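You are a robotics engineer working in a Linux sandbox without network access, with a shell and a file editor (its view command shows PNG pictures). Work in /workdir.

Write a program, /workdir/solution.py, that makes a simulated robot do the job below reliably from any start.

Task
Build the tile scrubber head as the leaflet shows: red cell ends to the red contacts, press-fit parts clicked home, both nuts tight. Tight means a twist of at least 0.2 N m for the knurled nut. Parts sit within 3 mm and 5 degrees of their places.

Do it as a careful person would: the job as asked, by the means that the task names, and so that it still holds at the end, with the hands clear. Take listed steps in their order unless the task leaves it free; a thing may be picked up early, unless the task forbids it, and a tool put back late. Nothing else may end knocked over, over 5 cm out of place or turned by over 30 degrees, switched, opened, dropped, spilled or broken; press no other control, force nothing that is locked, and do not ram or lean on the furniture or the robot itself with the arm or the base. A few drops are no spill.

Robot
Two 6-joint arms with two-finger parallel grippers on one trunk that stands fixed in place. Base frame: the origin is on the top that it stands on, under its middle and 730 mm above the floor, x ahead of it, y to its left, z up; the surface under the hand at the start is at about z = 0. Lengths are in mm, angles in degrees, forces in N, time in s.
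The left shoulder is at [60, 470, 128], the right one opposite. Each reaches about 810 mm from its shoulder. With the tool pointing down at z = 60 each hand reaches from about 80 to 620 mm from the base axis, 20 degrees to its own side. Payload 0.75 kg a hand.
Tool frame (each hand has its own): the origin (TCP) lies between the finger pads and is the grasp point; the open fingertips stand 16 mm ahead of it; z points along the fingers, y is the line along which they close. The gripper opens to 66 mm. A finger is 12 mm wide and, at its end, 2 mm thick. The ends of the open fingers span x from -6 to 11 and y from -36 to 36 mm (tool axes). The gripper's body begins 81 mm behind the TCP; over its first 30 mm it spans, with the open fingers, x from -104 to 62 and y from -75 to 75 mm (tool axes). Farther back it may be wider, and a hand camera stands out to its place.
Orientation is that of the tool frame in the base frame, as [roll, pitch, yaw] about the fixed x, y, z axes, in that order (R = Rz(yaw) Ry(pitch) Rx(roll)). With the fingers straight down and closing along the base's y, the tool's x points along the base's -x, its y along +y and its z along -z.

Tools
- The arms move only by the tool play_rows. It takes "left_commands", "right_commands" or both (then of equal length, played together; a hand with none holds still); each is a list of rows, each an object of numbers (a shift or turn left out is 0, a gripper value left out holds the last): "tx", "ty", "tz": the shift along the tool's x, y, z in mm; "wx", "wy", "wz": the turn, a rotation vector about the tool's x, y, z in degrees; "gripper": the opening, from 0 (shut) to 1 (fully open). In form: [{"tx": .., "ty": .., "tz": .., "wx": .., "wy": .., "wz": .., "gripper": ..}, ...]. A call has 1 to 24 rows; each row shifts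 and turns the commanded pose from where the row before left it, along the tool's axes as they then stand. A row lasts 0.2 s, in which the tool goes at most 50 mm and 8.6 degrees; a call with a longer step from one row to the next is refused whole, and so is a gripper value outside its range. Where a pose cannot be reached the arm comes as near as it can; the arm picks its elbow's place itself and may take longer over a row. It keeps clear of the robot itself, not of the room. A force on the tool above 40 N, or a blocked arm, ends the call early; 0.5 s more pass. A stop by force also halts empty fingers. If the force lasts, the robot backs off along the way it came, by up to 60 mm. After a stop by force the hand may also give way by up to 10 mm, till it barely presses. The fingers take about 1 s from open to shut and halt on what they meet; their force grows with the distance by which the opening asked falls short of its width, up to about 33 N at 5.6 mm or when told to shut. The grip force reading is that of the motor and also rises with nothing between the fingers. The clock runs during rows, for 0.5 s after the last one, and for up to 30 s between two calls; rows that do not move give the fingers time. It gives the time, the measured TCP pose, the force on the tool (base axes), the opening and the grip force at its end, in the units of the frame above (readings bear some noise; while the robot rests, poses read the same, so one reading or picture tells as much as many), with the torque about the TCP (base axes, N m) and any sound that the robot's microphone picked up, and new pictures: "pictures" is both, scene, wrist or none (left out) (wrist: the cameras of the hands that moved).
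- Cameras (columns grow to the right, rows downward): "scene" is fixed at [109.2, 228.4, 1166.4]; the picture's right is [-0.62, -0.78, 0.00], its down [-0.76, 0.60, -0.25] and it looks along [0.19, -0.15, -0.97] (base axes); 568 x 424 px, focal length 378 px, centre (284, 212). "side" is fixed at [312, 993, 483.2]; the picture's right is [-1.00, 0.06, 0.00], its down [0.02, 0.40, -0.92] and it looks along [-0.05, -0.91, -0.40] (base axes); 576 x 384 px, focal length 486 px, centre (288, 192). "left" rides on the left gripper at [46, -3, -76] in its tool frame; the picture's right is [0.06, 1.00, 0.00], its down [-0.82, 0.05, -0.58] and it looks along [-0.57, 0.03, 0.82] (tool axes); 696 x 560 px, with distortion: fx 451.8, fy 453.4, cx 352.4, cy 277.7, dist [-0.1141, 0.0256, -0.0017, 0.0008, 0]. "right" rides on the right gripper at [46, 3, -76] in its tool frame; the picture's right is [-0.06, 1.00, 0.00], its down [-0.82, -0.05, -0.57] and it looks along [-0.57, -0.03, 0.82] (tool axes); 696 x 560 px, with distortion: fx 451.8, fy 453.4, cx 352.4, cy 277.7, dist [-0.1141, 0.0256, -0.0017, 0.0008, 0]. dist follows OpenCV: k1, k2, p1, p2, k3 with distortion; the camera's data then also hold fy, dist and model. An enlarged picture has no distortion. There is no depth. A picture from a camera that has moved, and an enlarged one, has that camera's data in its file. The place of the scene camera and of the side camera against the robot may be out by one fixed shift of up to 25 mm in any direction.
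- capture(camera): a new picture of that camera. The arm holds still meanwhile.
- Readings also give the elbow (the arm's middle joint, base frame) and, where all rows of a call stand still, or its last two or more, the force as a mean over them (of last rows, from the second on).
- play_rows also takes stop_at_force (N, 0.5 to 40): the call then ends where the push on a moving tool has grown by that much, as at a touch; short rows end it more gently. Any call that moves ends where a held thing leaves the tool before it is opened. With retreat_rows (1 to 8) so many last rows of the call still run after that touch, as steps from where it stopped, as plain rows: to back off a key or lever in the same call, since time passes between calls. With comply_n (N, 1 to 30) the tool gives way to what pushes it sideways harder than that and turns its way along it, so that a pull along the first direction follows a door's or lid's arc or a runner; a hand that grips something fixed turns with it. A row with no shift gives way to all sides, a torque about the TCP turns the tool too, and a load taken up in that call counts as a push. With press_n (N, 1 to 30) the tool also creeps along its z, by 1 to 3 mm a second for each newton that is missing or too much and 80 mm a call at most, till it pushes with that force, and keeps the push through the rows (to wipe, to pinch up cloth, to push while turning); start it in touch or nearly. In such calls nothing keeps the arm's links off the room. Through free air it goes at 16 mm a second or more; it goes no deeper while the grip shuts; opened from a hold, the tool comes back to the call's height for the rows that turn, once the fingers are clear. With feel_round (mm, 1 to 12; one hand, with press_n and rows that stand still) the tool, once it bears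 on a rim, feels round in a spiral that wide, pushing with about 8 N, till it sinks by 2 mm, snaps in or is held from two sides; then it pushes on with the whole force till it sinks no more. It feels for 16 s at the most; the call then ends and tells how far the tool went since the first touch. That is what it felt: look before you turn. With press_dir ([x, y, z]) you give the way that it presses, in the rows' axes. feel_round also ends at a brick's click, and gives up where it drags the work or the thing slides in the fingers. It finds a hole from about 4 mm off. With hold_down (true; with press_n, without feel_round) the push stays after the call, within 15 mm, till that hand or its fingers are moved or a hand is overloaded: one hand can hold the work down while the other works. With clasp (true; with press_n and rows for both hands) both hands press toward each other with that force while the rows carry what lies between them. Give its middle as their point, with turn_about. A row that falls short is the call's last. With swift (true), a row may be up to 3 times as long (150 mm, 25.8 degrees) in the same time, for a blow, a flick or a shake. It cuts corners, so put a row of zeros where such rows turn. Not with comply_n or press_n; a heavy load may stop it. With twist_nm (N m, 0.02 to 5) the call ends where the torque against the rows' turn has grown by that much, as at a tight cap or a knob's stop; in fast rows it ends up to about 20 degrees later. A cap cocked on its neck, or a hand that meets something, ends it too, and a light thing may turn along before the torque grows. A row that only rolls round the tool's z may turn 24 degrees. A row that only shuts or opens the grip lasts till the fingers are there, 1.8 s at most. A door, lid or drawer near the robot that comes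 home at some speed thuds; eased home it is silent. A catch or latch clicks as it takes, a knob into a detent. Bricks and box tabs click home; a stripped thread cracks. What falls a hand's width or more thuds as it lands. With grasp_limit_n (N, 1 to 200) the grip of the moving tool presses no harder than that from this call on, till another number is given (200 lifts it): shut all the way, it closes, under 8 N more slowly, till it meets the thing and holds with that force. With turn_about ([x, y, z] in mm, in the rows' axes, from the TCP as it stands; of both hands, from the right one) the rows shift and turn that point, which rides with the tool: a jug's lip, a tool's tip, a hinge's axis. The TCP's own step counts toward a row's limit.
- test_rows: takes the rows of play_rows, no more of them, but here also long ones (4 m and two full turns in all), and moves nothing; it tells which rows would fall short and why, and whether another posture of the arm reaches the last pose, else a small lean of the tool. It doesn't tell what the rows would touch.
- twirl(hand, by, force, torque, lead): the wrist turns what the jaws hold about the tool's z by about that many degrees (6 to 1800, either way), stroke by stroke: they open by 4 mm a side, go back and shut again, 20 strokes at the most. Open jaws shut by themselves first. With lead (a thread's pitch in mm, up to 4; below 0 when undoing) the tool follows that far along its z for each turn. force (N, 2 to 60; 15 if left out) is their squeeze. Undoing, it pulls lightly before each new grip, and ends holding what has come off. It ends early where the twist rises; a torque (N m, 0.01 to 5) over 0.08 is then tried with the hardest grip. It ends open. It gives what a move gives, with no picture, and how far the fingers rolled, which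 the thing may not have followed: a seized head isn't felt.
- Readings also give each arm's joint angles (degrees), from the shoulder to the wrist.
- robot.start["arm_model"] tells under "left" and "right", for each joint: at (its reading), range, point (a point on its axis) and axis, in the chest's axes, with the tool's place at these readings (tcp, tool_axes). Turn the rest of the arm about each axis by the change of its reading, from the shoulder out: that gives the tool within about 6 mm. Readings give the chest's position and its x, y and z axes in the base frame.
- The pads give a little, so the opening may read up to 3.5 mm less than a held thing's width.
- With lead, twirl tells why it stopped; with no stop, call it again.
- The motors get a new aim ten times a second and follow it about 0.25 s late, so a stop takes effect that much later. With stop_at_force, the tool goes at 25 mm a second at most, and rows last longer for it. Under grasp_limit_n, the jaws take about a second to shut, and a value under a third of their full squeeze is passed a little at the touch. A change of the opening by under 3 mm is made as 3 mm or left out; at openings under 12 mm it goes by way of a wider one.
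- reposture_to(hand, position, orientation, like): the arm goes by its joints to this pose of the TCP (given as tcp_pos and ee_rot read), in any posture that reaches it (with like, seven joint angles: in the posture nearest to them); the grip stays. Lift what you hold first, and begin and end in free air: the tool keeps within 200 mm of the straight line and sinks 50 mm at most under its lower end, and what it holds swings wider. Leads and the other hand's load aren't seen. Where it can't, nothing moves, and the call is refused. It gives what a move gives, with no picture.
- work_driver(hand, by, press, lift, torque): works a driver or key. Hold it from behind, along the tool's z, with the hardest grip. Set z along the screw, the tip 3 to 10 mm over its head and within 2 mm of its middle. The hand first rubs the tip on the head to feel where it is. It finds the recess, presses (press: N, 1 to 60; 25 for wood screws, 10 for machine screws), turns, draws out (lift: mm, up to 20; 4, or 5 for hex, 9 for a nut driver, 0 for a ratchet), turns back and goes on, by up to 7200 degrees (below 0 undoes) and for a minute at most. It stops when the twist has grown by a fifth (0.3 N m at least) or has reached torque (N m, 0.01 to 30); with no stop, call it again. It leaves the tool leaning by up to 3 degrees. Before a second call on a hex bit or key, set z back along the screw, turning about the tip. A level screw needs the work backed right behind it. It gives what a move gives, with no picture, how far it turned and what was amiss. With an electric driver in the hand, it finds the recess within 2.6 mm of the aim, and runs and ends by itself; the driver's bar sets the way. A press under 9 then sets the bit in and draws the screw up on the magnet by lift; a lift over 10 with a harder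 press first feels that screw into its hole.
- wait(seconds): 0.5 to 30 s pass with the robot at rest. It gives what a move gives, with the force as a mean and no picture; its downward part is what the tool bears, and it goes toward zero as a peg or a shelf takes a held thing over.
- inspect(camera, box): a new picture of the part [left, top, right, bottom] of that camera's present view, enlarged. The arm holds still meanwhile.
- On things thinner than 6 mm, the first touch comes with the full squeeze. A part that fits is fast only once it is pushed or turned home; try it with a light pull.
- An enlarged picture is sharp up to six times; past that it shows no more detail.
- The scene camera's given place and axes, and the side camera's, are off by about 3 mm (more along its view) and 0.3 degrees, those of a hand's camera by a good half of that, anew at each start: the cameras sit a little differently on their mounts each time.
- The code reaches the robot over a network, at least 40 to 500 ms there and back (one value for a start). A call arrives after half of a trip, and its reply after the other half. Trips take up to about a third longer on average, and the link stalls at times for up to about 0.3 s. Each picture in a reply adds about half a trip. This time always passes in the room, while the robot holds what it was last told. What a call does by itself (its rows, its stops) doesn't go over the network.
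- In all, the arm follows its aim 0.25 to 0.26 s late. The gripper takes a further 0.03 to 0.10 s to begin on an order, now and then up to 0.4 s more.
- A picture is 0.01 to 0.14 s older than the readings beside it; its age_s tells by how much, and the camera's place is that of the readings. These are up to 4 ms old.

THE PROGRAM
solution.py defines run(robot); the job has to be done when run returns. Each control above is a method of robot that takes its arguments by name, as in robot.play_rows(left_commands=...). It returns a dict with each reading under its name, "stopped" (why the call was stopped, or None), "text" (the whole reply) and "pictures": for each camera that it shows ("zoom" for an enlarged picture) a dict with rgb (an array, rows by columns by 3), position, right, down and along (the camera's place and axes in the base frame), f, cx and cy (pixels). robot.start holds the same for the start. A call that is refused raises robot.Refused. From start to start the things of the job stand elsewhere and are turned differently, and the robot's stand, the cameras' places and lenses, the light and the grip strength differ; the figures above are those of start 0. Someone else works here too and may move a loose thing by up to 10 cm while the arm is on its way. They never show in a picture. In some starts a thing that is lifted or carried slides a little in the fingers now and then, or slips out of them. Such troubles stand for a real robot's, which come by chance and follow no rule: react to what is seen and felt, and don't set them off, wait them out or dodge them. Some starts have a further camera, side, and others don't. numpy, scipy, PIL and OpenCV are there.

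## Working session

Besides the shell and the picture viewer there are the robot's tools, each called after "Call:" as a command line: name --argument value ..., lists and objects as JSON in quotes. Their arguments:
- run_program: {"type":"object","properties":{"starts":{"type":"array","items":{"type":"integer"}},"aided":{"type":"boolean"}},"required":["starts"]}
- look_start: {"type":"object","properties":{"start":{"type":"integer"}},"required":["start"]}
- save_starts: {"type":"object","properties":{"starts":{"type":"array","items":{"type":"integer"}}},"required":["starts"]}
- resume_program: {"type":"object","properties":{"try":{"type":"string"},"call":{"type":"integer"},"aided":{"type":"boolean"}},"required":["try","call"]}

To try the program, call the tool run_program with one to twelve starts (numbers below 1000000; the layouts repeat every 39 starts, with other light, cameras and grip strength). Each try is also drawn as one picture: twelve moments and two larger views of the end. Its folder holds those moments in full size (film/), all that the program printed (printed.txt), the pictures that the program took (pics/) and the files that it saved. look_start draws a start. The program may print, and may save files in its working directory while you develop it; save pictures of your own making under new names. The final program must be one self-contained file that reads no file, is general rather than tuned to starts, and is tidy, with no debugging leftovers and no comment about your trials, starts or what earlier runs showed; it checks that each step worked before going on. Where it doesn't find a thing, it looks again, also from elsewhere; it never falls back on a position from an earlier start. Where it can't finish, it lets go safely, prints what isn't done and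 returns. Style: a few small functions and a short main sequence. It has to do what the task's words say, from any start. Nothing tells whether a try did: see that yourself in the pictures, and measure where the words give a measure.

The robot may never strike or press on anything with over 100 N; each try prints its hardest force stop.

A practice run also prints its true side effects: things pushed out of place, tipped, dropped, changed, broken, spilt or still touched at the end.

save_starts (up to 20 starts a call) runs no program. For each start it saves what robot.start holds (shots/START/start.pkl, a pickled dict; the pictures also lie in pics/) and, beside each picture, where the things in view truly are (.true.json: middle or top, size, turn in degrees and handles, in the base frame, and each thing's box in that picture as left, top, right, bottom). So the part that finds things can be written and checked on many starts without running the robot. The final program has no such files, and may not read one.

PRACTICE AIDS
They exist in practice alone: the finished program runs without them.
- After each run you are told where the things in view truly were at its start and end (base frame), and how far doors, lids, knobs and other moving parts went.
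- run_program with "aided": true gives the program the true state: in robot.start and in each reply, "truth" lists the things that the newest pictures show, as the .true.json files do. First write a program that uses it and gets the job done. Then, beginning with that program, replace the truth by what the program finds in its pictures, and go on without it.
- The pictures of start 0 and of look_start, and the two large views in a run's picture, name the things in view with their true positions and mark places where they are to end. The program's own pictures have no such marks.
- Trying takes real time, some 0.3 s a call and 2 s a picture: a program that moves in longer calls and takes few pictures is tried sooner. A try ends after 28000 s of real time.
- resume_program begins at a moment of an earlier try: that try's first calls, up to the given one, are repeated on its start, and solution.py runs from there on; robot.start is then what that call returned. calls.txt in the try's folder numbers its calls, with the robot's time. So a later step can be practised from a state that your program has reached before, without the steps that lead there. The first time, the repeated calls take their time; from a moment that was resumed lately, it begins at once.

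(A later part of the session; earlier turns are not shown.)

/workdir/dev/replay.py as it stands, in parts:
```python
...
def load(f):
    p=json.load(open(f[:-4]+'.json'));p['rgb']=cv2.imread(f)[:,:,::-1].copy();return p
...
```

Call:
run_program --starts '[1,3,7,8,10,13,14,15,16,17,18,5]' --aided true

```text
start 1: the program ran to its end; ended at 1529 s after 671 calls; force stops 31, the hardest at 52 N; side effects: none; picture: runs/016_start1/film.png
truly, at the start (base frame, mm): sole plate middle [266.0, 326.0, 29.0], turned 60.0 degrees; idler gear middle [455.0, 269.0, 25.0], turned -91.0 degrees; drive gear middle [458.0, 130.0, 42.0], turned -90.0 degrees; driving disc middle [352.0, -261.0, 25.0], turned -179.0 degrees; brush ring middle [475.0, -260.0, 32.0], turned -90.0 degrees; idler gear middle [430.0, 388.0, 25.0], turned 51.0 degrees; drive gear middle [458.0, 213.0, 42.0], turned -90.0 degrees; driving disc middle [242.0, -448.0, 25.0], turned 111.0 degrees; brush ring middle [499.0, -502.0, 30.0], turned 129.0 degrees; motor middle [525.0, 290.0, 40.0], turned -90.0 degrees; pinion middle [514.0, 380.0, 25.0], turned 48.0 degrees; control module middle [525.0, -115.0, 30.0], turned -90.0 degrees; fuse middle [531.0, -27.0, 24.0], turned -163.0 degrees; battery cell middle [272.0, 15.0, 30.0], turned -90.0 degrees; knurled nut middle [182.0, 96.0, 7.0], turned -171.0 degrees; brush lock middle [532.0, 135.0, 25.0], turned -90.0 degrees
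truly, at the end (base frame, mm): sole plate middle [391.0, -44.0, 86.0], turned -90.0 degrees; idler gear middle [392.0, -27.0, 67.0], turned -125.0 degrees; drive gear middle [392.0, 15.0, 84.0], turned -103.0 degrees; driving disc middle [392.0, 16.0, 91.0], turned -13.0 degrees; brush ring middle [391.0, 15.0, 102.0], turned 2.0 degrees; idler gear middle [392.0, -63.0, 67.0], turned 156.0 degrees; drive gear middle [392.0, -105.0, 84.0], turned 15.0 degrees; driving disc middle [392.0, -105.0, 91.0], turned 150.0 degrees; brush ring middle [391.0, -104.0, 102.0], turned 79.0 degrees; motor middle [419.0, -27.0, 46.0], turned 120.0 degrees; pinion middle [419.0, -27.0, 66.0], turned -9.0 degrees; control module middle [436.0, -100.0, 58.0], turned 90.0 degrees; fuse middle [436.0, 34.0, 58.0], turned 90.0 degrees; battery cell middle [350.0, 10.0, 56.0], turned -90.0 degrees; knurled nut middle [336.0, -45.0, 87.0], turned -124.0 degrees; brush lock middle [392.0, 15.0, 107.0], turned -104.0 degrees
All parts are fitted and both nuts are tight.

start 3: the program ran to its end; ended at 1798 s after 742 calls; force stops 2, the hardest at 40 N; side effects: none; picture: runs/016_start3/film.png
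truly, at the start (base frame, mm): sole plate middle [247.0, 332.0, 29.0], turned -100.0 degrees; idler gear middle [455.0, 340.0, 25.0], turned -90.0 degrees; drive gear middle [458.0, 180.0, 42.0], turned -90.0 degrees; driving disc middle [325.0, -210.0, 25.0], turned -90.0 degrees; brush ring middle [475.0, -210.0, 32.0], turned -90.0 degrees; idler gear middle [450.0, 447.0, 25.0], turned -136.0 degrees; drive gear middle [458.0, 263.0, 42.0], turned -90.0 degrees; driving disc middle [348.0, -357.0, 25.0], turned 0.0 degrees; brush ring middle [507.0, -349.0, 32.0], turned -113.0 degrees; motor middle [544.0, 339.0, 31.0], turned 155.0 degrees; pinion middle [547.0, 378.0, 25.0], turned 5.0 degrees; control module middle [525.0, -65.0, 30.0], turned -90.0 degrees; fuse middle [529.0, -18.0, 24.0], turned -144.0 degrees; battery cell middle [272.0, 65.0, 30.0], turned -90.0 degrees; knurled nut middle [289.0, 156.0, 24.0], turned 56.0 degrees; brush lock middle [532.0, 185.0, 25.0], turned -90.0 degrees
truly, at the end (base frame, mm): sole plate middle [393.0, 5.0, 86.0], turned 90.0 degrees; idler gear middle [394.0, 24.0, 67.0], turned -62.0 degrees; drive gear middle [394.0, 66.0, 84.0], turned 120.0 degrees; driving disc middle [394.0, 66.0, 91.0], turned 165.0 degrees; brush ring middle [393.0, 65.0, 102.0], turned 49.0 degrees; idler gear middle [394.0, -11.0, 67.0], turned 166.0 degrees; drive gear middle [394.0, -54.0, 84.0], turned 42.0 degrees; driving disc middle [394.0, -54.0, 91.0], turned 106.0 degrees; brush ring middle [393.0, -54.0, 102.0], turned 157.0 degrees; motor middle [421.0, 24.0, 46.0], turned 100.0 degrees; pinion middle [421.0, 24.0, 66.0], turned -37.0 degrees; control module middle [438.0, -49.0, 57.0], turned -90.0 degrees; fuse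 middle [438.0, 84.0, 57.0], turned 90.0 degrees; battery cell middle [351.0, 61.0, 56.0], turned -90.0 degrees; knurled nut middle [338.0, 6.0, 87.0], turned 91.0 degrees; brush lock middle [394.0, 66.0, 107.0], turned -119.0 degrees
Setback: the part has moved
Setback: the part does not go down its seat
Setback: the part has swung in the fingers
Setback: the part does not come to rest over its seat
Setback: the part does not come to rest over its seat
Setback: the part does not come to rest over its seat
Setback: the part slipped out of the fingers
Setback: stopped in row 8 (left hand): the held thing left the tool; the commanded pose is now the measured one
Setback: the nut is not on its stud
All parts are fitted and both nuts are tight.

start 7: the program ran to its end; ended at 1482 s after 507 calls; force stops 12, the hardest at 42 N; side effects: none; picture: runs/016_start7/film.png
truly, at the start (base frame, mm): sole plate middle [253.0, 317.0, 29.0], turned -164.0 degrees; idler gear middle [315.0, 138.0, 25.0], turned 15.0 degrees; drive gear middle [455.0, 145.0, 42.0], turned 72.0 degrees; driving disc middle [325.0, -260.0, 25.0], turned -90.0 degrees; brush ring middle [475.0, -260.0, 32.0], turned -90.0 degrees; idler gear middle [455.0, 358.0, 25.0], turned -90.0 degrees; drive gear middle [543.0, 425.0, 34.0], turned -171.0 degrees; driving disc middle [261.0, -440.0, 25.0], turned -22.0 degrees; brush ring middle [530.0, -413.0, 32.0], turned 77.0 degrees; motor middle [499.0, 281.0, 31.0], turned -126.0 degrees; pinion middle [413.0, 376.0, 25.0], turned -13.0 degrees; control module middle [535.0, -96.0, 30.0], turned -173.0 degrees; fuse middle [525.0, 25.0, 30.0], turned -90.0 degrees; battery cell middle [272.0, 15.0, 30.0], turned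 -90.0 degrees; knurled nut middle [222.0, 137.0, 13.0], turned -90.0 degrees; brush lock middle [532.0, 135.0, 25.0], turned -90.0 degrees
truly, at the end (base frame, mm): sole plate middle [394.0, -45.0, 86.0], turned 90.0 degrees; idler gear middle [394.0, -26.0, 67.0], turned 12.0 degrees; drive gear middle [394.0, 16.0, 84.0], turned -162.0 degrees; driving disc middle [393.0, 16.0, 91.0], turned 60.0 degrees; brush ring middle [393.0, 16.0, 102.0], turned 75.0 degrees; idler gear middle [394.0, -62.0, 67.0], turned 25.0 degrees; drive gear middle [394.0, -104.0, 84.0], turned 70.0 degrees; driving disc middle [393.0, -104.0, 91.0], turned 2.0 degrees; brush ring middle [393.0, -104.0, 102.0], turned 100.0 degrees; motor middle [421.0, -26.0, 46.0], turned -160.0 degrees; pinion middle [421.0, -26.0, 66.0], turned -67.0 degrees; control module middle [438.0, -99.0, 58.0], turned -90.0 degrees; fuse middle [438.0, 34.0, 57.0], turned -90.0 degrees; battery cell middle [351.0, 11.0, 56.0], turned -90.0 degrees; knurled nut middle [450.0, -44.0, 87.0], turned 71.0 degrees; brush lock middle [394.0, 16.0, 107.0], turned -59.0 degrees
Setback: the part has swung in the fingers
Setback: stopped in row 15 (right hand): the force on the tool passed its limit at 40 N (the readings are from after the stop); the commanded pose is now the measured one
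All parts are fitted and both nuts are tight.

start 8: the program ran to its end; ended at 1366 s after 563 calls; force stops 2, the hardest at 40 N; side effects: none; picture: runs/016_start8/film.png
truly, at the start (base frame, mm): sole plate middle [269.0, 325.0, 29.0], turned 54.0 degrees; idler gear middle [481.0, 333.0, 25.0], turned 37.0 degrees; drive gear middle [458.0, 180.0, 42.0], turned -90.0 degrees; driving disc middle [325.0, -210.0, 25.0], turned -90.0 degrees; brush ring middle [475.0, -210.0, 32.0], turned -90.0 degrees; idler gear middle [514.0, 443.0, 25.0], turned 161.0 degrees; drive gear middle [458.0, 263.0, 42.0], turned -90.0 degrees; driving disc middle [226.0, -377.0, 23.0], turned -74.0 degrees; brush ring middle [429.0, -455.0, 29.0], turned -84.0 degrees; motor middle [543.0, 355.0, 31.0], turned -152.0 degrees; pinion middle [453.0, 402.0, 25.0], turned -33.0 degrees; control module middle [540.0, -88.0, 30.0], turned -49.0 degrees; fuse middle [525.0, 75.0, 30.0], turned -90.0 degrees; battery cell middle [272.0, 65.0, 30.0], turned -90.0 degrees; knurled nut middle [255.0, 144.0, 24.0], turned -104.0 degrees; brush lock middle [532.0, 185.0, 25.0], turned -90.0 degrees
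truly, at the end (base frame, mm): sole plate middle [396.0, 5.0, 86.0], turned -90.0 degrees; idler gear middle [395.0, 23.0, 67.0], turned -92.0 degrees; drive gear middle [396.0, 65.0, 84.0], turned -105.0 degrees; driving disc middle [395.0, 65.0, 91.0], turned 29.0 degrees; brush ring middle [395.0, 64.0, 102.0], turned 60.0 degrees; idler gear middle [395.0, -13.0, 67.0], turned 105.0 degrees; drive gear middle [395.0, -55.0, 84.0], turned -140.0 degrees; driving disc middle [395.0, -54.0, 91.0], turned 108.0 degrees; brush ring middle [395.0, -53.0, 102.0], turned 22.0 degrees; motor middle [422.0, 23.0, 46.0], turned 168.0 degrees; pinion middle [422.0, 23.0, 66.0], turned -162.0 degrees; control module middle [439.0, -50.0, 58.0], turned -90.0 degrees; fuse middle [439.0, 83.0, 57.0], turned -90.0 degrees; knurled nut middle [451.0, 5.0, 87.0], turned -110.0 degrees; brush lock middle [396.0, 65.0, 107.0], turned -2.0 degrees; battery cell middle [352.0, -50.0, 57.0], turned -90.0 degrees
Setback: there is no clear way for the arm
Setback: there is no clear way for the arm
Setback: stopped in row 6 (right hand): the force on the tool passed its limit at 40 N (the readings are from after the stop); the commanded pose is now the measured one
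Setback: the fingers slipped off the nut
Setback: stopped in row 13 (left hand): the held thing left the tool; the commanded pose is now the measured one
All parts are fitted and both nuts are tight.

start 10: the program ran to its end; ended at 1417 s after 539 calls; force stops 9, the hardest at 47 N; side effects: none; picture: runs/016_start10/film.png
truly, at the start (base frame, mm): sole plate middle [272.0, 312.0, 29.0], turned 59.0 degrees; idler gear middle [455.0, 290.0, 25.0], turned -90.0 degrees; drive gear middle [458.0, 130.0, 42.0], turned -90.0 degrees; driving disc middle [325.0, -260.0, 25.0], turned -90.0 degrees; brush ring middle [475.0, -260.0, 32.0], turned -90.0 degrees; idler gear middle [455.0, 358.0, 25.0], turned -90.0 degrees; drive gear middle [458.0, 213.0, 42.0], turned -90.0 degrees; driving disc middle [311.0, -442.0, 25.0], turned -31.0 degrees; brush ring middle [556.0, -440.0, 32.0], turned -171.0 degrees; motor middle [505.0, 320.0, 31.0], turned 141.0 degrees; pinion middle [495.0, 374.0, 25.0], turned 176.0 degrees; control module middle [537.0, -78.0, 30.0], turned -2.0 degrees; fuse middle [356.0, 112.0, 24.0], turned -112.0 degrees; battery cell middle [272.0, 15.0, 30.0], turned -90.0 degrees; knurled nut middle [245.0, 139.0, 24.0], turned -39.0 degrees; brush lock middle [532.0, 135.0, 25.0], turned -90.0 degrees
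truly, at the end (base frame, mm): sole plate middle [393.0, -45.0, 86.0], turned -90.0 degrees; idler gear middle [394.0, -28.0, 67.0], turned -135.0 degrees; drive gear middle [394.0, 15.0, 84.0], turned -124.0 degrees; driving disc middle [393.0, 15.0, 91.0], turned 168.0 degrees; brush ring middle [393.0, 14.0, 102.0], turned -30.0 degrees; idler gear middle [394.0, -64.0, 67.0], turned -1.0 degrees; drive gear middle [394.0, -106.0, 84.0], turned 58.0 degrees; driving disc middle [393.0, -105.0, 91.0], turned -75.0 degrees; brush ring middle [394.0, -105.0, 102.0], turned -51.0 degrees; motor middle [421.0, -28.0, 46.0], turned -125.0 degrees; pinion middle [421.0, -28.0, 66.0], turned 157.0 degrees; control module middle [438.0, -101.0, 57.0], turned 90.0 degrees; fuse middle [438.0, 33.0, 57.0], turned -90.0 degrees; battery cell middle [351.0, 9.0, 56.0], turned -89.0 degrees; knurled nut middle [450.0, -46.0, 87.0], turned -86.0 degrees; brush lock middle [394.0, 15.0, 107.0], turned -106.0 degrees
Setback: the part does not come to rest over its seat
All parts are fitted and both nuts are tight.

start 13: the program ran to its end; ended at 1522 s after 566 calls; force stops 6, the hardest at 49 N; side effects: none; picture: runs/016_start13/film.png
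truly, at the start (base frame, mm): sole plate middle [285.0, 260.0, 29.0], turned -90.0 degrees; idler gear middle [405.0, 290.0, 25.0], turned -90.0 degrees; drive gear middle [408.0, 130.0, 42.0], turned -90.0 degrees; driving disc middle [195.0, -261.0, 25.0], turned 18.0 degrees; brush ring middle [425.0, -260.0, 32.0], turned -90.0 degrees; idler gear middle [486.0, 350.0, 25.0], turned 102.0 degrees; drive gear middle [408.0, 213.0, 42.0], turned -90.0 degrees; driving disc middle [252.0, -430.0, 25.0], turned -31.0 degrees; brush ring middle [433.0, -504.0, 30.0], turned 73.0 degrees; motor middle [435.0, 362.0, 31.0], turned 135.0 degrees; pinion middle [453.0, 414.0, 8.0], turned -142.0 degrees; control module middle [475.0, -115.0, 30.0], turned -90.0 degrees; fuse middle [489.0, 86.0, 24.0], turned 75.0 degrees; battery cell middle [222.0, 15.0, 30.0], turned -90.0 degrees; knurled nut middle [215.0, 92.0, 24.0], turned -90.0 degrees; brush lock middle [482.0, 135.0, 25.0], turned -90.0 degrees
truly, at the end (base frame, mm): sole plate middle [343.0, -46.0, 86.0], turned 89.0 degrees; idler gear middle [344.0, -27.0, 67.0], turned -120.0 degrees; drive gear middle [344.0, 14.0, 84.0], turned -83.0 degrees; driving disc middle [343.0, 15.0, 91.0], turned 136.0 degrees; brush ring middle [342.0, 14.0, 102.0], turned 46.0 degrees; idler gear middle [344.0, -64.0, 67.0], turned 54.0 degrees; drive gear middle [344.0, -106.0, 84.0], turned 125.0 degrees; driving disc middle [344.0, -106.0, 91.0], turned 14.0 degrees; brush ring middle [343.0, -105.0, 102.0], turned 45.0 degrees; motor middle [371.0, -28.0, 46.0], turned -154.0 degrees; pinion middle [371.0, -28.0, 66.0], turned -83.0 degrees; control module middle [388.0, -101.0, 57.0], turned -90.0 degrees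; fuse middle [388.0, 32.0, 57.0], turned 90.0 degrees; knurled nut middle [400.0, -46.0, 87.0], turned -136.0 degrees; brush lock middle [344.0, 14.0, 107.0], turned 149.0 degrees; knurled nut middle [288.0, -46.0, 87.0], turned -151.0 degrees
Setback: the part has moved
All parts are fitted and both nuts are tight.

start 14: the program ran to its end; ended at 1426 s after 596 calls; force stops 2, the hardest at 40 N; side effects: none; picture: runs/016_start14/film.png
truly, at the start (base frame, mm): sole plate middle [335.0, 310.0, 29.0], turned -90.0 degrees; idler gear middle [547.0, 349.0, 25.0], turned 112.0 degrees; drive gear middle [458.0, 180.0, 42.0], turned -90.0 degrees; driving disc middle [325.0, -210.0, 25.0], turned -90.0 degrees; brush ring middle [475.0, -210.0, 32.0], turned -90.0 degrees; idler gear middle [533.0, 465.0, 17.0], turned -145.0 degrees; drive gear middle [458.0, 263.0, 42.0], turned -90.0 degrees; driving disc middle [297.0, -345.0, 25.0], turned 81.0 degrees; brush ring middle [508.0, -409.0, 32.0], turned -76.0 degrees; motor middle [469.0, 406.0, 31.0], turned -158.0 degrees; pinion middle [439.0, 450.0, 25.0], turned -89.0 degrees; control module middle [538.0, -96.0, 30.0], turned -76.0 degrees; fuse middle [530.0, 24.0, 24.0], turned 132.0 degrees; battery cell middle [272.0, 65.0, 30.0], turned -90.0 degrees; knurled nut middle [193.0, -30.0, 7.0], turned 176.0 degrees; brush lock middle [532.0, 185.0, 25.0], turned -90.0 degrees
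truly, at the end (base frame, mm): sole plate middle [395.0, 7.0, 86.0], turned 90.0 degrees; idler gear middle [395.0, 23.0, 67.0], turned 73.0 degrees; drive gear middle [395.0, 66.0, 84.0], turned 136.0 degrees; driving disc middle [395.0, 66.0, 91.0], turned 167.0 degrees; brush ring middle [394.0, 65.0, 102.0], turned 77.0 degrees; idler gear middle [395.0, -12.0, 67.0], turned 29.0 degrees; drive gear middle [395.0, -54.0, 84.0], turned 13.0 degrees; driving disc middle [395.0, -54.0, 91.0], turned 96.0 degrees; brush ring middle [394.0, -54.0, 102.0], turned -32.0 degrees; motor middle [422.0, 24.0, 46.0], turned 153.0 degrees; pinion middle [422.0, 24.0, 66.0], turned 64.0 degrees; control module middle [439.0, -50.0, 57.0], turned -90.0 degrees; fuse middle [439.0, 84.0, 57.0], turned 91.0 degrees; battery cell middle [352.0, 61.0, 56.0], turned -90.0 degrees; knurled nut middle [339.0, 6.0, 87.0], turned -140.0 degrees; brush lock middle [395.0, 66.0, 107.0], turned -14.0 degrees
Setback: stopped in row 15 (left hand): the force on the tool passed its limit at 40 N (the readings are from after the stop); the commanded pose is now the measured one
Setback: the fingers slipped off the nut
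Setback: stopped in row 1 (left hand): the held thing left the tool; the commanded pose is now the measured one
All parts are fitted and both nuts are tight.

start 15: the program ran to its end; ended at 1188 s after 534 calls; force stops 6, the hardest at 40 N; side effects: none; picture: runs/016_start15/film.png
truly, at the start (base frame, mm): sole plate middle [295.0, 301.0, 29.0], turned 179.0 degrees; idler gear middle [455.0, 340.0, 25.0], turned -90.0 degrees; drive gear middle [458.0, 180.0, 42.0], turned -90.0 degrees; driving disc middle [325.0, -210.0, 25.0], turned -90.0 degrees; brush ring middle [475.0, -210.0, 32.0], turned -90.0 degrees; idler gear middle [409.0, 463.0, 19.0], turned -13.0 degrees; drive gear middle [458.0, 263.0, 42.0], turned -90.0 degrees; driving disc middle [229.0, -370.0, 24.0], turned -52.0 degrees; brush ring middle [514.0, -383.0, 32.0], turned -54.0 degrees; motor middle [338.0, 435.0, 31.0], turned -85.0 degrees; pinion middle [561.0, 473.0, 8.0], turned -18.0 degrees; control module middle [525.0, -65.0, 30.0], turned -90.0 degrees; fuse middle [533.0, 34.0, 24.0], turned 100.0 degrees; battery cell middle [272.0, 65.0, 30.0], turned -90.0 degrees; knurled nut middle [320.0, 164.0, 24.0], turned -151.0 degrees; brush lock middle [532.0, 185.0, 25.0], turned -90.0 degrees
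truly, at the end (base frame, mm): sole plate middle [394.0, 6.0, 87.0], turned 90.0 degrees; idler gear middle [396.0, 22.0, 67.0], turned -64.0 degrees; drive gear middle [395.0, 65.0, 84.0], turned -101.0 degrees; driving disc middle [325.0, -210.0, 25.0], turned -90.0 degrees; brush ring middle [475.0, -210.0, 32.0], turned -90.0 degrees; idler gear middle [396.0, -14.0, 67.0], turned -159.0 degrees; drive gear middle [395.0, -55.0, 84.0], turned -139.0 degrees; driving disc middle [228.0, -370.0, 23.0], turned -52.0 degrees; brush ring middle [514.0, -383.0, 32.0], turned -54.0 degrees; motor middle [423.0, 22.0, 46.0], turned -154.0 degrees; pinion middle [423.0, 22.0, 66.0], turned -111.0 degrees; control module middle [440.0, -51.0, 57.0], turned -90.0 degrees; fuse middle [440.0, 82.0, 58.0], turned 90.0 degrees; battery cell middle [353.0, 59.0, 56.0], turned -90.0 degrees; knurled nut middle [340.0, 4.0, 87.0], turned -86.0 degrees; brush lock middle [532.0, 185.0, 25.0], turned -90.0 degrees
Setback: stopped in row 7 (right hand): the force on the tool passed its limit at 40 N (the readings are from after the stop); the commanded pose is now the measured one
Setback: stopped in row 7 (right hand): the force on the tool passed its limit at 40 N (the readings are from after the stop); the commanded pose is now the measured one
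Setback: stopped in row 15 (left hand): the held thing left the tool; the commanded pose is now the measured one
Setback: stopped in row 15 (left hand): the held thing left the tool; the commanded pose is now the measured one
Setback: stopped in row 2 (left hand): the held thing left the tool; the commanded pose is now the measured one
Setback: stopped in row 2 (left hand): the force on the tool passed its limit at 40 N (the readings are from after the stop); the commanded pose is now the measured one
Not done: knurled nut, driving disc, driving disc, brush ring, brush ring, brush lock, brush lock

start 16: the program ran to its end; ended at 1254 s after 574 calls; force stops 7, the hardest at 56 N; side effects: none; picture: runs/016_start16/film.png
truly, at the start (base frame, mm): sole plate middle [323.0, 395.0, 29.0], turned 97.0 degrees; idler gear middle [455.0, 340.0, 25.0], turned -90.0 degrees; drive gear middle [457.0, 196.0, 42.0], turned -6.0 degrees; driving disc middle [282.0, -236.0, 25.0], turned -140.0 degrees; brush ring middle [475.0, -210.0, 32.0], turned -90.0 degrees; idler gear middle [553.0, 452.0, 25.0], turned -89.0 degrees; drive gear middle [458.0, 263.0, 42.0], turned -90.0 degrees; driving disc middle [279.0, -392.0, 25.0], turned -2.0 degrees; brush ring middle [532.0, -414.0, 32.0], turned -140.0 degrees; motor middle [525.0, 340.0, 40.0], turned -90.0 degrees; pinion middle [502.0, 406.0, 25.0], turned -69.0 degrees; control module middle [537.0, 9.0, 30.0], turned 100.0 degrees; fuse middle [341.0, 163.0, 24.0], turned -122.0 degrees; battery cell middle [272.0, 65.0, 30.0], turned -90.0 degrees; knurled nut middle [265.0, 142.0, 24.0], turned -90.0 degrees; brush lock middle [532.0, 185.0, 25.0], turned -90.0 degrees
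truly, at the end (base frame, mm): sole plate middle [395.0, 6.0, 86.0], turned -90.0 degrees; idler gear middle [395.0, 23.0, 67.0], turned -15.0 degrees; drive gear middle [394.0, 66.0, 84.0], turned 50.0 degrees; driving disc middle [394.0, 66.0, 91.0], turned 117.0 degrees; brush ring middle [393.0, 65.0, 102.0], turned 72.0 degrees; idler gear middle [395.0, -13.0, 67.0], turned -135.0 degrees; drive gear middle [394.0, -54.0, 85.0], turned 16.0 degrees; driving disc middle [394.0, -53.0, 91.0], turned -2.0 degrees; brush ring middle [395.0, -53.0, 102.0], turned -130.0 degrees; motor middle [421.0, 23.0, 46.0], turned 93.0 degrees; pinion middle [421.0, 23.0, 66.0], turned -11.0 degrees; control module middle [439.0, -49.0, 58.0], turned 90.0 degrees; fuse middle [438.0, 83.0, 57.0], turned 90.0 degrees; battery cell middle [351.0, 60.0, 56.0], turned -89.0 degrees; knurled nut middle [338.0, 5.0, 87.0], turned 121.0 degrees; brush lock middle [394.0, 66.0, 107.0], turned -4.0 degrees
Setback: stopped in row 1 (left hand): the force on the tool passed its limit at 56 N (the readings are from after the stop); the commanded pose is now the measured one
Setback: the fingers slipped off the nut
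Setback: stopped in row 1 (left hand): the held thing left the tool; the commanded pose is now the measured one
Setback: the part slipped out of the fingers
Setback: the part has moved
All parts are fitted and both nuts are tight.

start 17: the program ran to its end; ended at 997 s after 377 calls; force stops 1, the hardest at 40 N; side effects: none; picture: runs/016_start17/film.png
truly, at the start (base frame, mm): sole plate middle [298.0, 317.0, 29.0], turned -79.0 degrees; idler gear middle [483.0, 338.0, 25.0], turned -155.0 degrees; drive gear middle [458.0, 180.0, 42.0], turned -90.0 degrees; driving disc middle [325.0, -210.0, 25.0], turned -90.0 degrees; brush ring middle [475.0, -210.0, 32.0], turned -90.0 degrees; idler gear middle [443.0, 436.0, 25.0], turned -174.0 degrees; drive gear middle [458.0, 263.0, 42.0], turned -90.0 degrees; driving disc middle [246.0, -385.0, 25.0], turned 174.0 degrees; brush ring middle [463.0, -406.0, 32.0], turned 113.0 degrees; motor middle [557.0, 329.0, 31.0], turned 35.0 degrees; pinion middle [556.0, 375.0, 25.0], turned -124.0 degrees; control module middle [525.0, -65.0, 30.0], turned -90.0 degrees; fuse middle [538.0, 41.0, 24.0], turned -121.0 degrees; battery cell middle [272.0, 65.0, 30.0], turned -90.0 degrees; knurled nut middle [224.0, -31.0, 12.0], turned 94.0 degrees; brush lock middle [532.0, 185.0, 25.0], turned -90.0 degrees
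truly, at the end (base frame, mm): sole plate middle [298.0, 317.0, 29.0], turned -79.0 degrees; idler gear middle [394.0, 24.0, 67.0], turned 71.0 degrees; drive gear middle [458.0, 180.0, 42.0], turned -90.0 degrees; driving disc middle [325.0, -210.0, 25.0], turned -90.0 degrees; brush ring middle [475.0, -210.0, 32.0], turned -90.0 degrees; idler gear middle [394.0, -13.0, 67.0], turned 139.0 degrees; drive gear middle [458.0, 263.0, 42.0], turned -90.0 degrees; driving disc middle [246.0, -385.0, 25.0], turned 174.0 degrees; brush ring middle [463.0, -406.0, 32.0], turned 113.0 degrees; motor middle [421.0, 23.0, 46.0], turned 156.0 degrees; pinion middle [543.0, 383.0, 25.0], turned -121.0 degrees; control module middle [438.0, -50.0, 57.0], turned -90.0 degrees; fuse middle [438.0, 84.0, 57.0], turned -90.0 degrees; battery cell middle [351.0, 60.0, 56.0], turned -90.0 degrees; knurled nut middle [224.0, -31.0, 12.0], turned 94.0 degrees; brush lock middle [532.0, 185.0, 25.0], turned -90.0 degrees
Setback: the part is not where it was seen
Setback: the part slipped out of the fingers
Setback: the part does not come to rest over its seat
Setback: the part does not come to rest over its seat
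Setback: the part does not come to rest over its seat
Setback: the part does not come to rest over its seat
Setback: the part does not come to rest over its seat
Setback: the part does not come to rest over its seat
Not done: pinion, drive gear, drive gear, sole plate, knurled nut, knurled nut, driving disc, driving disc, brush ring, brush ring, brush lock, brush lock

start 18: the program ran to its end; ended at 1478 s after 631 calls; force stops 1, the hardest at 40 N; side effects: none; picture: runs/016_start18/film.png
truly, at the start (base frame, mm): sole plate middle [274.0, 363.0, 29.0], turned 44.0 degrees; idler gear middle [495.0, 463.0, 18.0], turned -65.0 degrees; drive gear middle [460.0, 190.0, 42.0], turned -163.0 degrees; driving disc middle [339.0, -227.0, 25.0], turned 7.0 degrees; brush ring middle [475.0, -210.0, 32.0], turned -90.0 degrees; idler gear middle [455.0, 408.0, 25.0], turned -90.0 degrees; drive gear middle [458.0, 263.0, 42.0], turned -90.0 degrees; driving disc middle [317.0, -376.0, 25.0], turned -106.0 degrees; brush ring middle [501.0, -391.0, 32.0], turned -54.0 degrees; motor middle [554.0, 357.0, 31.0], turned -11.0 degrees; pinion middle [543.0, 432.0, 25.0], turned -69.0 degrees; control module middle [525.0, -65.0, 30.0], turned -90.0 degrees; fuse middle [529.0, 36.0, 24.0], turned -145.0 degrees; battery cell middle [272.0, 65.0, 30.0], turned -90.0 degrees; knurled nut middle [265.0, 142.0, 24.0], turned -90.0 degrees; brush lock middle [532.0, 185.0, 25.0], turned -90.0 degrees
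truly, at the end (base frame, mm): sole plate middle [392.0, 6.0, 92.0], turned -91.0 degrees; idler gear middle [392.0, -13.0, 72.0], turned 102.0 degrees; drive gear middle [392.0, 65.0, 90.0], turned 43.0 degrees; driving disc middle [173.0, -90.0, 8.0], turned 41.0 degrees; brush ring middle [475.0, -210.0, 32.0], turned -90.0 degrees; idler gear middle [392.0, 23.0, 72.0], turned 160.0 degrees; drive gear middle [390.0, -55.0, 90.0], turned 118.0 degrees; driving disc middle [317.0, -376.0, 25.0], turned -106.0 degrees; brush ring middle [501.0, -391.0, 32.0], turned -54.0 degrees; motor middle [421.0, 23.0, 54.0], turned 174.0 degrees; pinion middle [420.0, 23.0, 74.0], turned 156.0 degrees; fuse middle [438.0, 83.0, 67.0], turned 89.0 degrees; battery cell middle [351.0, 61.0, 59.0], turned -91.0 degrees; knurled nut middle [335.0, 6.0, 88.0], turned -109.0 degrees; brush lock middle [532.0, 185.0, 25.0], turned -90.0 degrees; battery cell middle [350.0, -49.0, 59.0], turned -91.0 degrees
Setback: the part is not where it was seen
Setback: the part does not go down its seat
Setback: the part does not go down its seat
Setback: the part does not go down its seat
Setback: the part does not go down its seat
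Setback: the part does not come to rest over its seat
Setback: the part does not go into its seat
Not done: driving disc, driving disc, brush ring, brush ring, brush lock, brush lock

start 5: the program ran to its end; ended at 1311 s after 528 calls; force stops 1, the hardest at 40 N; side effects: none; picture: runs/016_start5/film.png
truly, at the start (base frame, mm): sole plate middle [313.0, 320.0, 29.0], turned 94.0 degrees; idler gear middle [455.0, 340.0, 25.0], turned -90.0 degrees; drive gear middle [458.0, 180.0, 42.0], turned -90.0 degrees; driving disc middle [325.0, -210.0, 25.0], turned -90.0 degrees; brush ring middle [475.0, -210.0, 32.0], turned -90.0 degrees; idler gear middle [468.0, 440.0, 25.0], turned -152.0 degrees; drive gear middle [458.0, 263.0, 42.0], turned -90.0 degrees; driving disc middle [307.0, -396.0, 25.0], turned -139.0 degrees; brush ring middle [506.0, -353.0, 32.0], turned -3.0 degrees; motor middle [557.0, 349.0, 31.0], turned 107.0 degrees; pinion middle [534.0, 406.0, 25.0], turned -36.0 degrees; control module middle [525.0, -65.0, 30.0], turned -90.0 degrees; fuse middle [538.0, -23.0, 24.0], turned 137.0 degrees; battery cell middle [272.0, 65.0, 30.0], turned -90.0 degrees; knurled nut middle [265.0, 142.0, 24.0], turned -90.0 degrees; brush lock middle [532.0, 185.0, 25.0], turned -90.0 degrees
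truly, at the end (base frame, mm): sole plate middle [393.0, 7.0, 86.0], turned -90.0 degrees; idler gear middle [394.0, 24.0, 67.0], turned 102.0 degrees; drive gear middle [394.0, 66.0, 84.0], turned 89.0 degrees; driving disc middle [393.0, 67.0, 91.0], turned 166.0 degrees; brush ring middle [393.0, 67.0, 102.0], turned 93.0 degrees; idler gear middle [394.0, -12.0, 67.0], turned 162.0 degrees; drive gear middle [394.0, -53.0, 84.0], turned -114.0 degrees; driving disc middle [394.0, -53.0, 91.0], turned 24.0 degrees; brush ring middle [393.0, -54.0, 102.0], turned 37.0 degrees; motor middle [421.0, 24.0, 46.0], turned 162.0 degrees; pinion middle [421.0, 24.0, 66.0], turned 175.0 degrees; control module middle [438.0, -49.0, 57.0], turned -90.0 degrees; fuse middle [438.0, 84.0, 57.0], turned 90.0 degrees; battery cell middle [351.0, 61.0, 56.0], turned -90.0 degrees; knurled nut middle [450.0, 6.0, 87.0], turned 131.0 degrees; brush lock middle [394.0, 66.0, 107.0], turned 165.0 degrees
Setback: stopped in row 15 (left hand): the held thing left the tool; the commanded pose is now the measured one
All parts are fitted and both nuts are tight.
```

```bash
cd /workdir; for s in 1 3 5 7 8 10 13 14 15 16 17 18; do echo "== $s"; awk '/ PART /{p=$4" "$5} /SETBACK/{if($0!~/in dip/)print p": "$0}' runs/016_start$s/trace.txt | cut -c1-130 | head -12; done
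```

```text
== 1
== 3
0 fuse:   49  142.2 SETBACK in pick the part has moved
2 motor:  127  339.6 SETBACK in slide_home the part does not go down its seat
2 motor:  130  348.2 SETBACK in measure the part has swung in the fingers
5 idler:  213  553.3 SETBACK in line_up the part does not come to rest over its seat
6 idler:  242  630.9 SETBACK in line_up the part does not come to rest over its seat
6 idler:  252  658.2 SETBACK in line_up the part does not come to rest over its seat
11 knurled:  379  962.4 SETBACK in line_up the part slipped out of the fingers
12 knurled:  540 1315.0 SETBACK in roll stopped in row 8 (left hand): the held thing left the tool; the commanded pose is now the 
12 knurled:  560 1347.3 SETBACK in sight_nut the nut is not on its stud
== 5
12 knurled:  344  865.6 SETBACK in roll stopped in row 15 (left hand): the held thing left the tool; the commanded pose is now the
== 7
2 motor:   86  284.1 SETBACK in measure the part has swung in the fingers
12 knurled:  332  996.5 SETBACK in roll stopped in row 15 (right hand): the force on the tool passed its limit at 40 N (the readin
== 8
2 motor:   70  192.3 SETBACK in set_down there is no clear way for the arm
2 motor:   71  195.6 SETBACK in set_down there is no clear way for the arm
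11 knurled:  285  740.7 SETBACK in stroke stopped in row 6 (right hand): the force on the tool passed its limit at 40 N (the readi
12 knurled:  363  894.4 SETBACK in tighten the fingers slipped off the nut
12 knurled:  390  956.1 SETBACK in roll stopped in row 13 (left hand): the held thing left the tool; the commanded pose is now the
== 10
9 drive:  242  689.6 SETBACK in line_up the part does not come to rest over its seat
== 13
1 control:   73  215.9 SETBACK in pick the part has moved
== 14
12 knurled:  373  922.8 SETBACK in wiggle stopped in row 15 (left hand): the force on the tool passed its limit at 40 N (the readi
12 knurled:  439 1062.8 SETBACK in tighten the fingers slipped off the nut
12 knurled:  440 1063.8 SETBACK in let_go stopped in row 1 (left hand): the held thing left the tool; the commanded pose is now th
== 15
12 knurled:  365  851.0 SETBACK in wiggle stopped in row 7 (right hand): the force on the tool passed its limit at 40 N (the readi
12 knurled:  385  911.8 SETBACK in wiggle stopped in row 7 (right hand): the force on the tool passed its limit at 40 N (the readi
12 knurled:  427 1005.8 SETBACK in roll stopped in row 15 (left hand): the held thing left the tool; the commanded pose is now the
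12 knurled:  449 1042.6 SETBACK in roll stopped in row 15 (left hand): the held thing left the tool; the commanded pose is now the
12 knurled:  497 1135.2 SETBACK in roll stopped in row 2 (left hand): the held thing left the tool; the commanded pose is now the 
12 knurled:  530 1179.6 SETBACK in roll stopped in row 2 (left hand): the force on the tool passed its limit at 40 N (the readings
== 16
1 control:   74  179.2 SETBACK in let_go stopped in row 1 (left hand): the force on the tool passed its limit at 56 N (the reading
12 knurled:  390  871.1 SETBACK in tighten the fingers slipped off the nut
12 knurled:  391  872.2 SETBACK in let_go stopped in row 1 (left hand): the held thing left the tool; the commanded pose is now th
15 brush:  482 1051.8 SETBACK in line_up the part slipped out of the fingers
16 brush:  514 1116.7 SETBACK in pick the part has moved
== 17
2 motor:  106  296.6 SETBACK in approach the part is not where it was seen
3 cell:  170  471.7 SETBACK in line_up the part slipped out of the fingers
7 pinion:  257  713.5 SETBACK in line_up the part does not come to rest over its seat
7 pinion:  267  745.2 SETBACK in line_up the part does not come to rest over its seat
7 pinion:  302  827.3 SETBACK in line_up the part does not come to rest over its seat
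7 pinion:  312  854.0 SETBACK in line_up the part does not come to rest over its seat
7 pinion:  350  945.2 SETBACK in line_up the part does not come to rest over its seat
7 pinion:  360  973.4 SETBACK in line_up the part does not come to rest over its seat
== 18
0 fuse:   29   85.7 SETBACK in approach the part is not where it was seen
13 driving:  484 1111.1 SETBACK in slide_home the part does not go down its seat
13 driving:  499 1155.7 SETBACK in slide_home the part does not go down its seat
13 driving:  534 1234.1 SETBACK in slide_home the part does not go down its seat
13 driving:  559 1313.2 SETBACK in slide_home the part does not go down its seat
13 driving:  597 1404.6 SETBACK in line_up the part does not come to rest over its seat
13 driving:  613 1454.0 SETBACK in enter the part does not go into its seat
```

```bash
cd /workdir; ls -ld --time-style=full-iso runs/016_start*/trace.txt | cut -c30-120; python3 - <<'E'
import pickle,time
for s in (1,17,3):
    L=pickle.load(open(f'/workdir/runs/016_start{s}/log.pkl','rb'))
    print(L.keys() if isinstance(L,dict) else type(L))
    w=L.get('wall')
    if w: print(s,time.ctime(w[0]),time.ctime(w[-1]),len(w))
E
tail -22 dev/hooks.py | cut -c1-260
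```

```text
2 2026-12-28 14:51:23.398783538 +0000 runs/016_start1/trace.txt
5 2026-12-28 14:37:55.658345073 +0000 runs/016_start10/trace.txt
2 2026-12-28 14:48:44.888067856 +0000 runs/016_start13/trace.txt
7 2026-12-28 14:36:40.894081199 +0000 runs/016_start14/trace.txt
5 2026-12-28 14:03:42.286499773 +0000 runs/016_start15/trace.txt
0 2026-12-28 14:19:30.880699823 +0000 runs/016_start16/trace.txt
9 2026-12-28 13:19:05.524099261 +0000 runs/016_start17/trace.txt
0 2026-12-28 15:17:33.472053004 +0000 runs/016_start18/trace.txt
1 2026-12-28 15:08:09.670613759 +0000 runs/016_start3/trace.txt
7 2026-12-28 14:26:23.971407401 +0000 runs/016_start5/trace.txt
5 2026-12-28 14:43:37.022189306 +0000 runs/016_start7/trace.txt
6 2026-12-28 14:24:36.129174709 +0000 runs/016_start8/trace.txt
dict_keys(['wall', 'calls', 'events', 'scenes', 'truth', 'mounts'])
1 Mon Dec 28 11:23:20 2026 Mon Dec 28 14:51:23 2026 671
dict_keys(['wall', 'calls', 'events', 'scenes', 'truth', 'mounts'])
17 Mon Dec 28 11:22:54 2026 Mon Dec 28 13:18:53 2026 377
dict_keys(['wall', 'calls', 'events', 'scenes', 'truth', 'mounts'])
3 Mon Dec 28 11:23:18 2026 Mon Dec 28 15:08:09 2026 742
wrap(Bench,'calibrate');wrap(Bench,'find')
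def _init(r,c,b,robot): BENCH[0]=b
wrap(Bench,'__init__',_init)
_persist=persist;START=[None]
def dump():
    open('trace.txt','w').write('\n'.join(LINES)+'\n')
def persist(bench,step,*d,**k):
    if step is fit_part and PLAN.get(START[0]) is not None and bench.seats.index(d[0]) not in PLAN[START[0]]: return True
    ok=_persist(bench,step,*d,tries=TRIES);dump()
    if not ok: say('GAVE UP')
    if not ok and step is fit_part and KEEP_GOING and bench.seats.index(d[0]) not in (8,9,10):
        return _persist(bench,lambda b:recover(b,False),tries=2)
    return ok
_run=run
def run(robot):
    key=np.r_[robot.start['left_tcp_pos'],robot.start['right_tcp_pos'],robot.start['pictures']['scene']['position']]
    START[0]=next((s for s,k in KEYS.items() if norm(key-k)<.3),None)
    try: _run(Rec(robot))
    except Exception: say(traceback.format_exc());print(traceback.format_exc()[-600:])
    finally:
        say('END cpu %.0f wall %.0f'%(time.process_time(),WALL[-1]-WALL[0]),[a.lags.round(2).tolist() for a in BENCH[0].arms]);dump()
        pickle.dump(dict(wall=WALL,calls=CALLS,events=EVENTS,scenes=SCENES,truth=robot.start.get('truth'),mounts={a.hand:a.mount for a in BENCH[0].arms}),open('log.pkl','wb'))
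```

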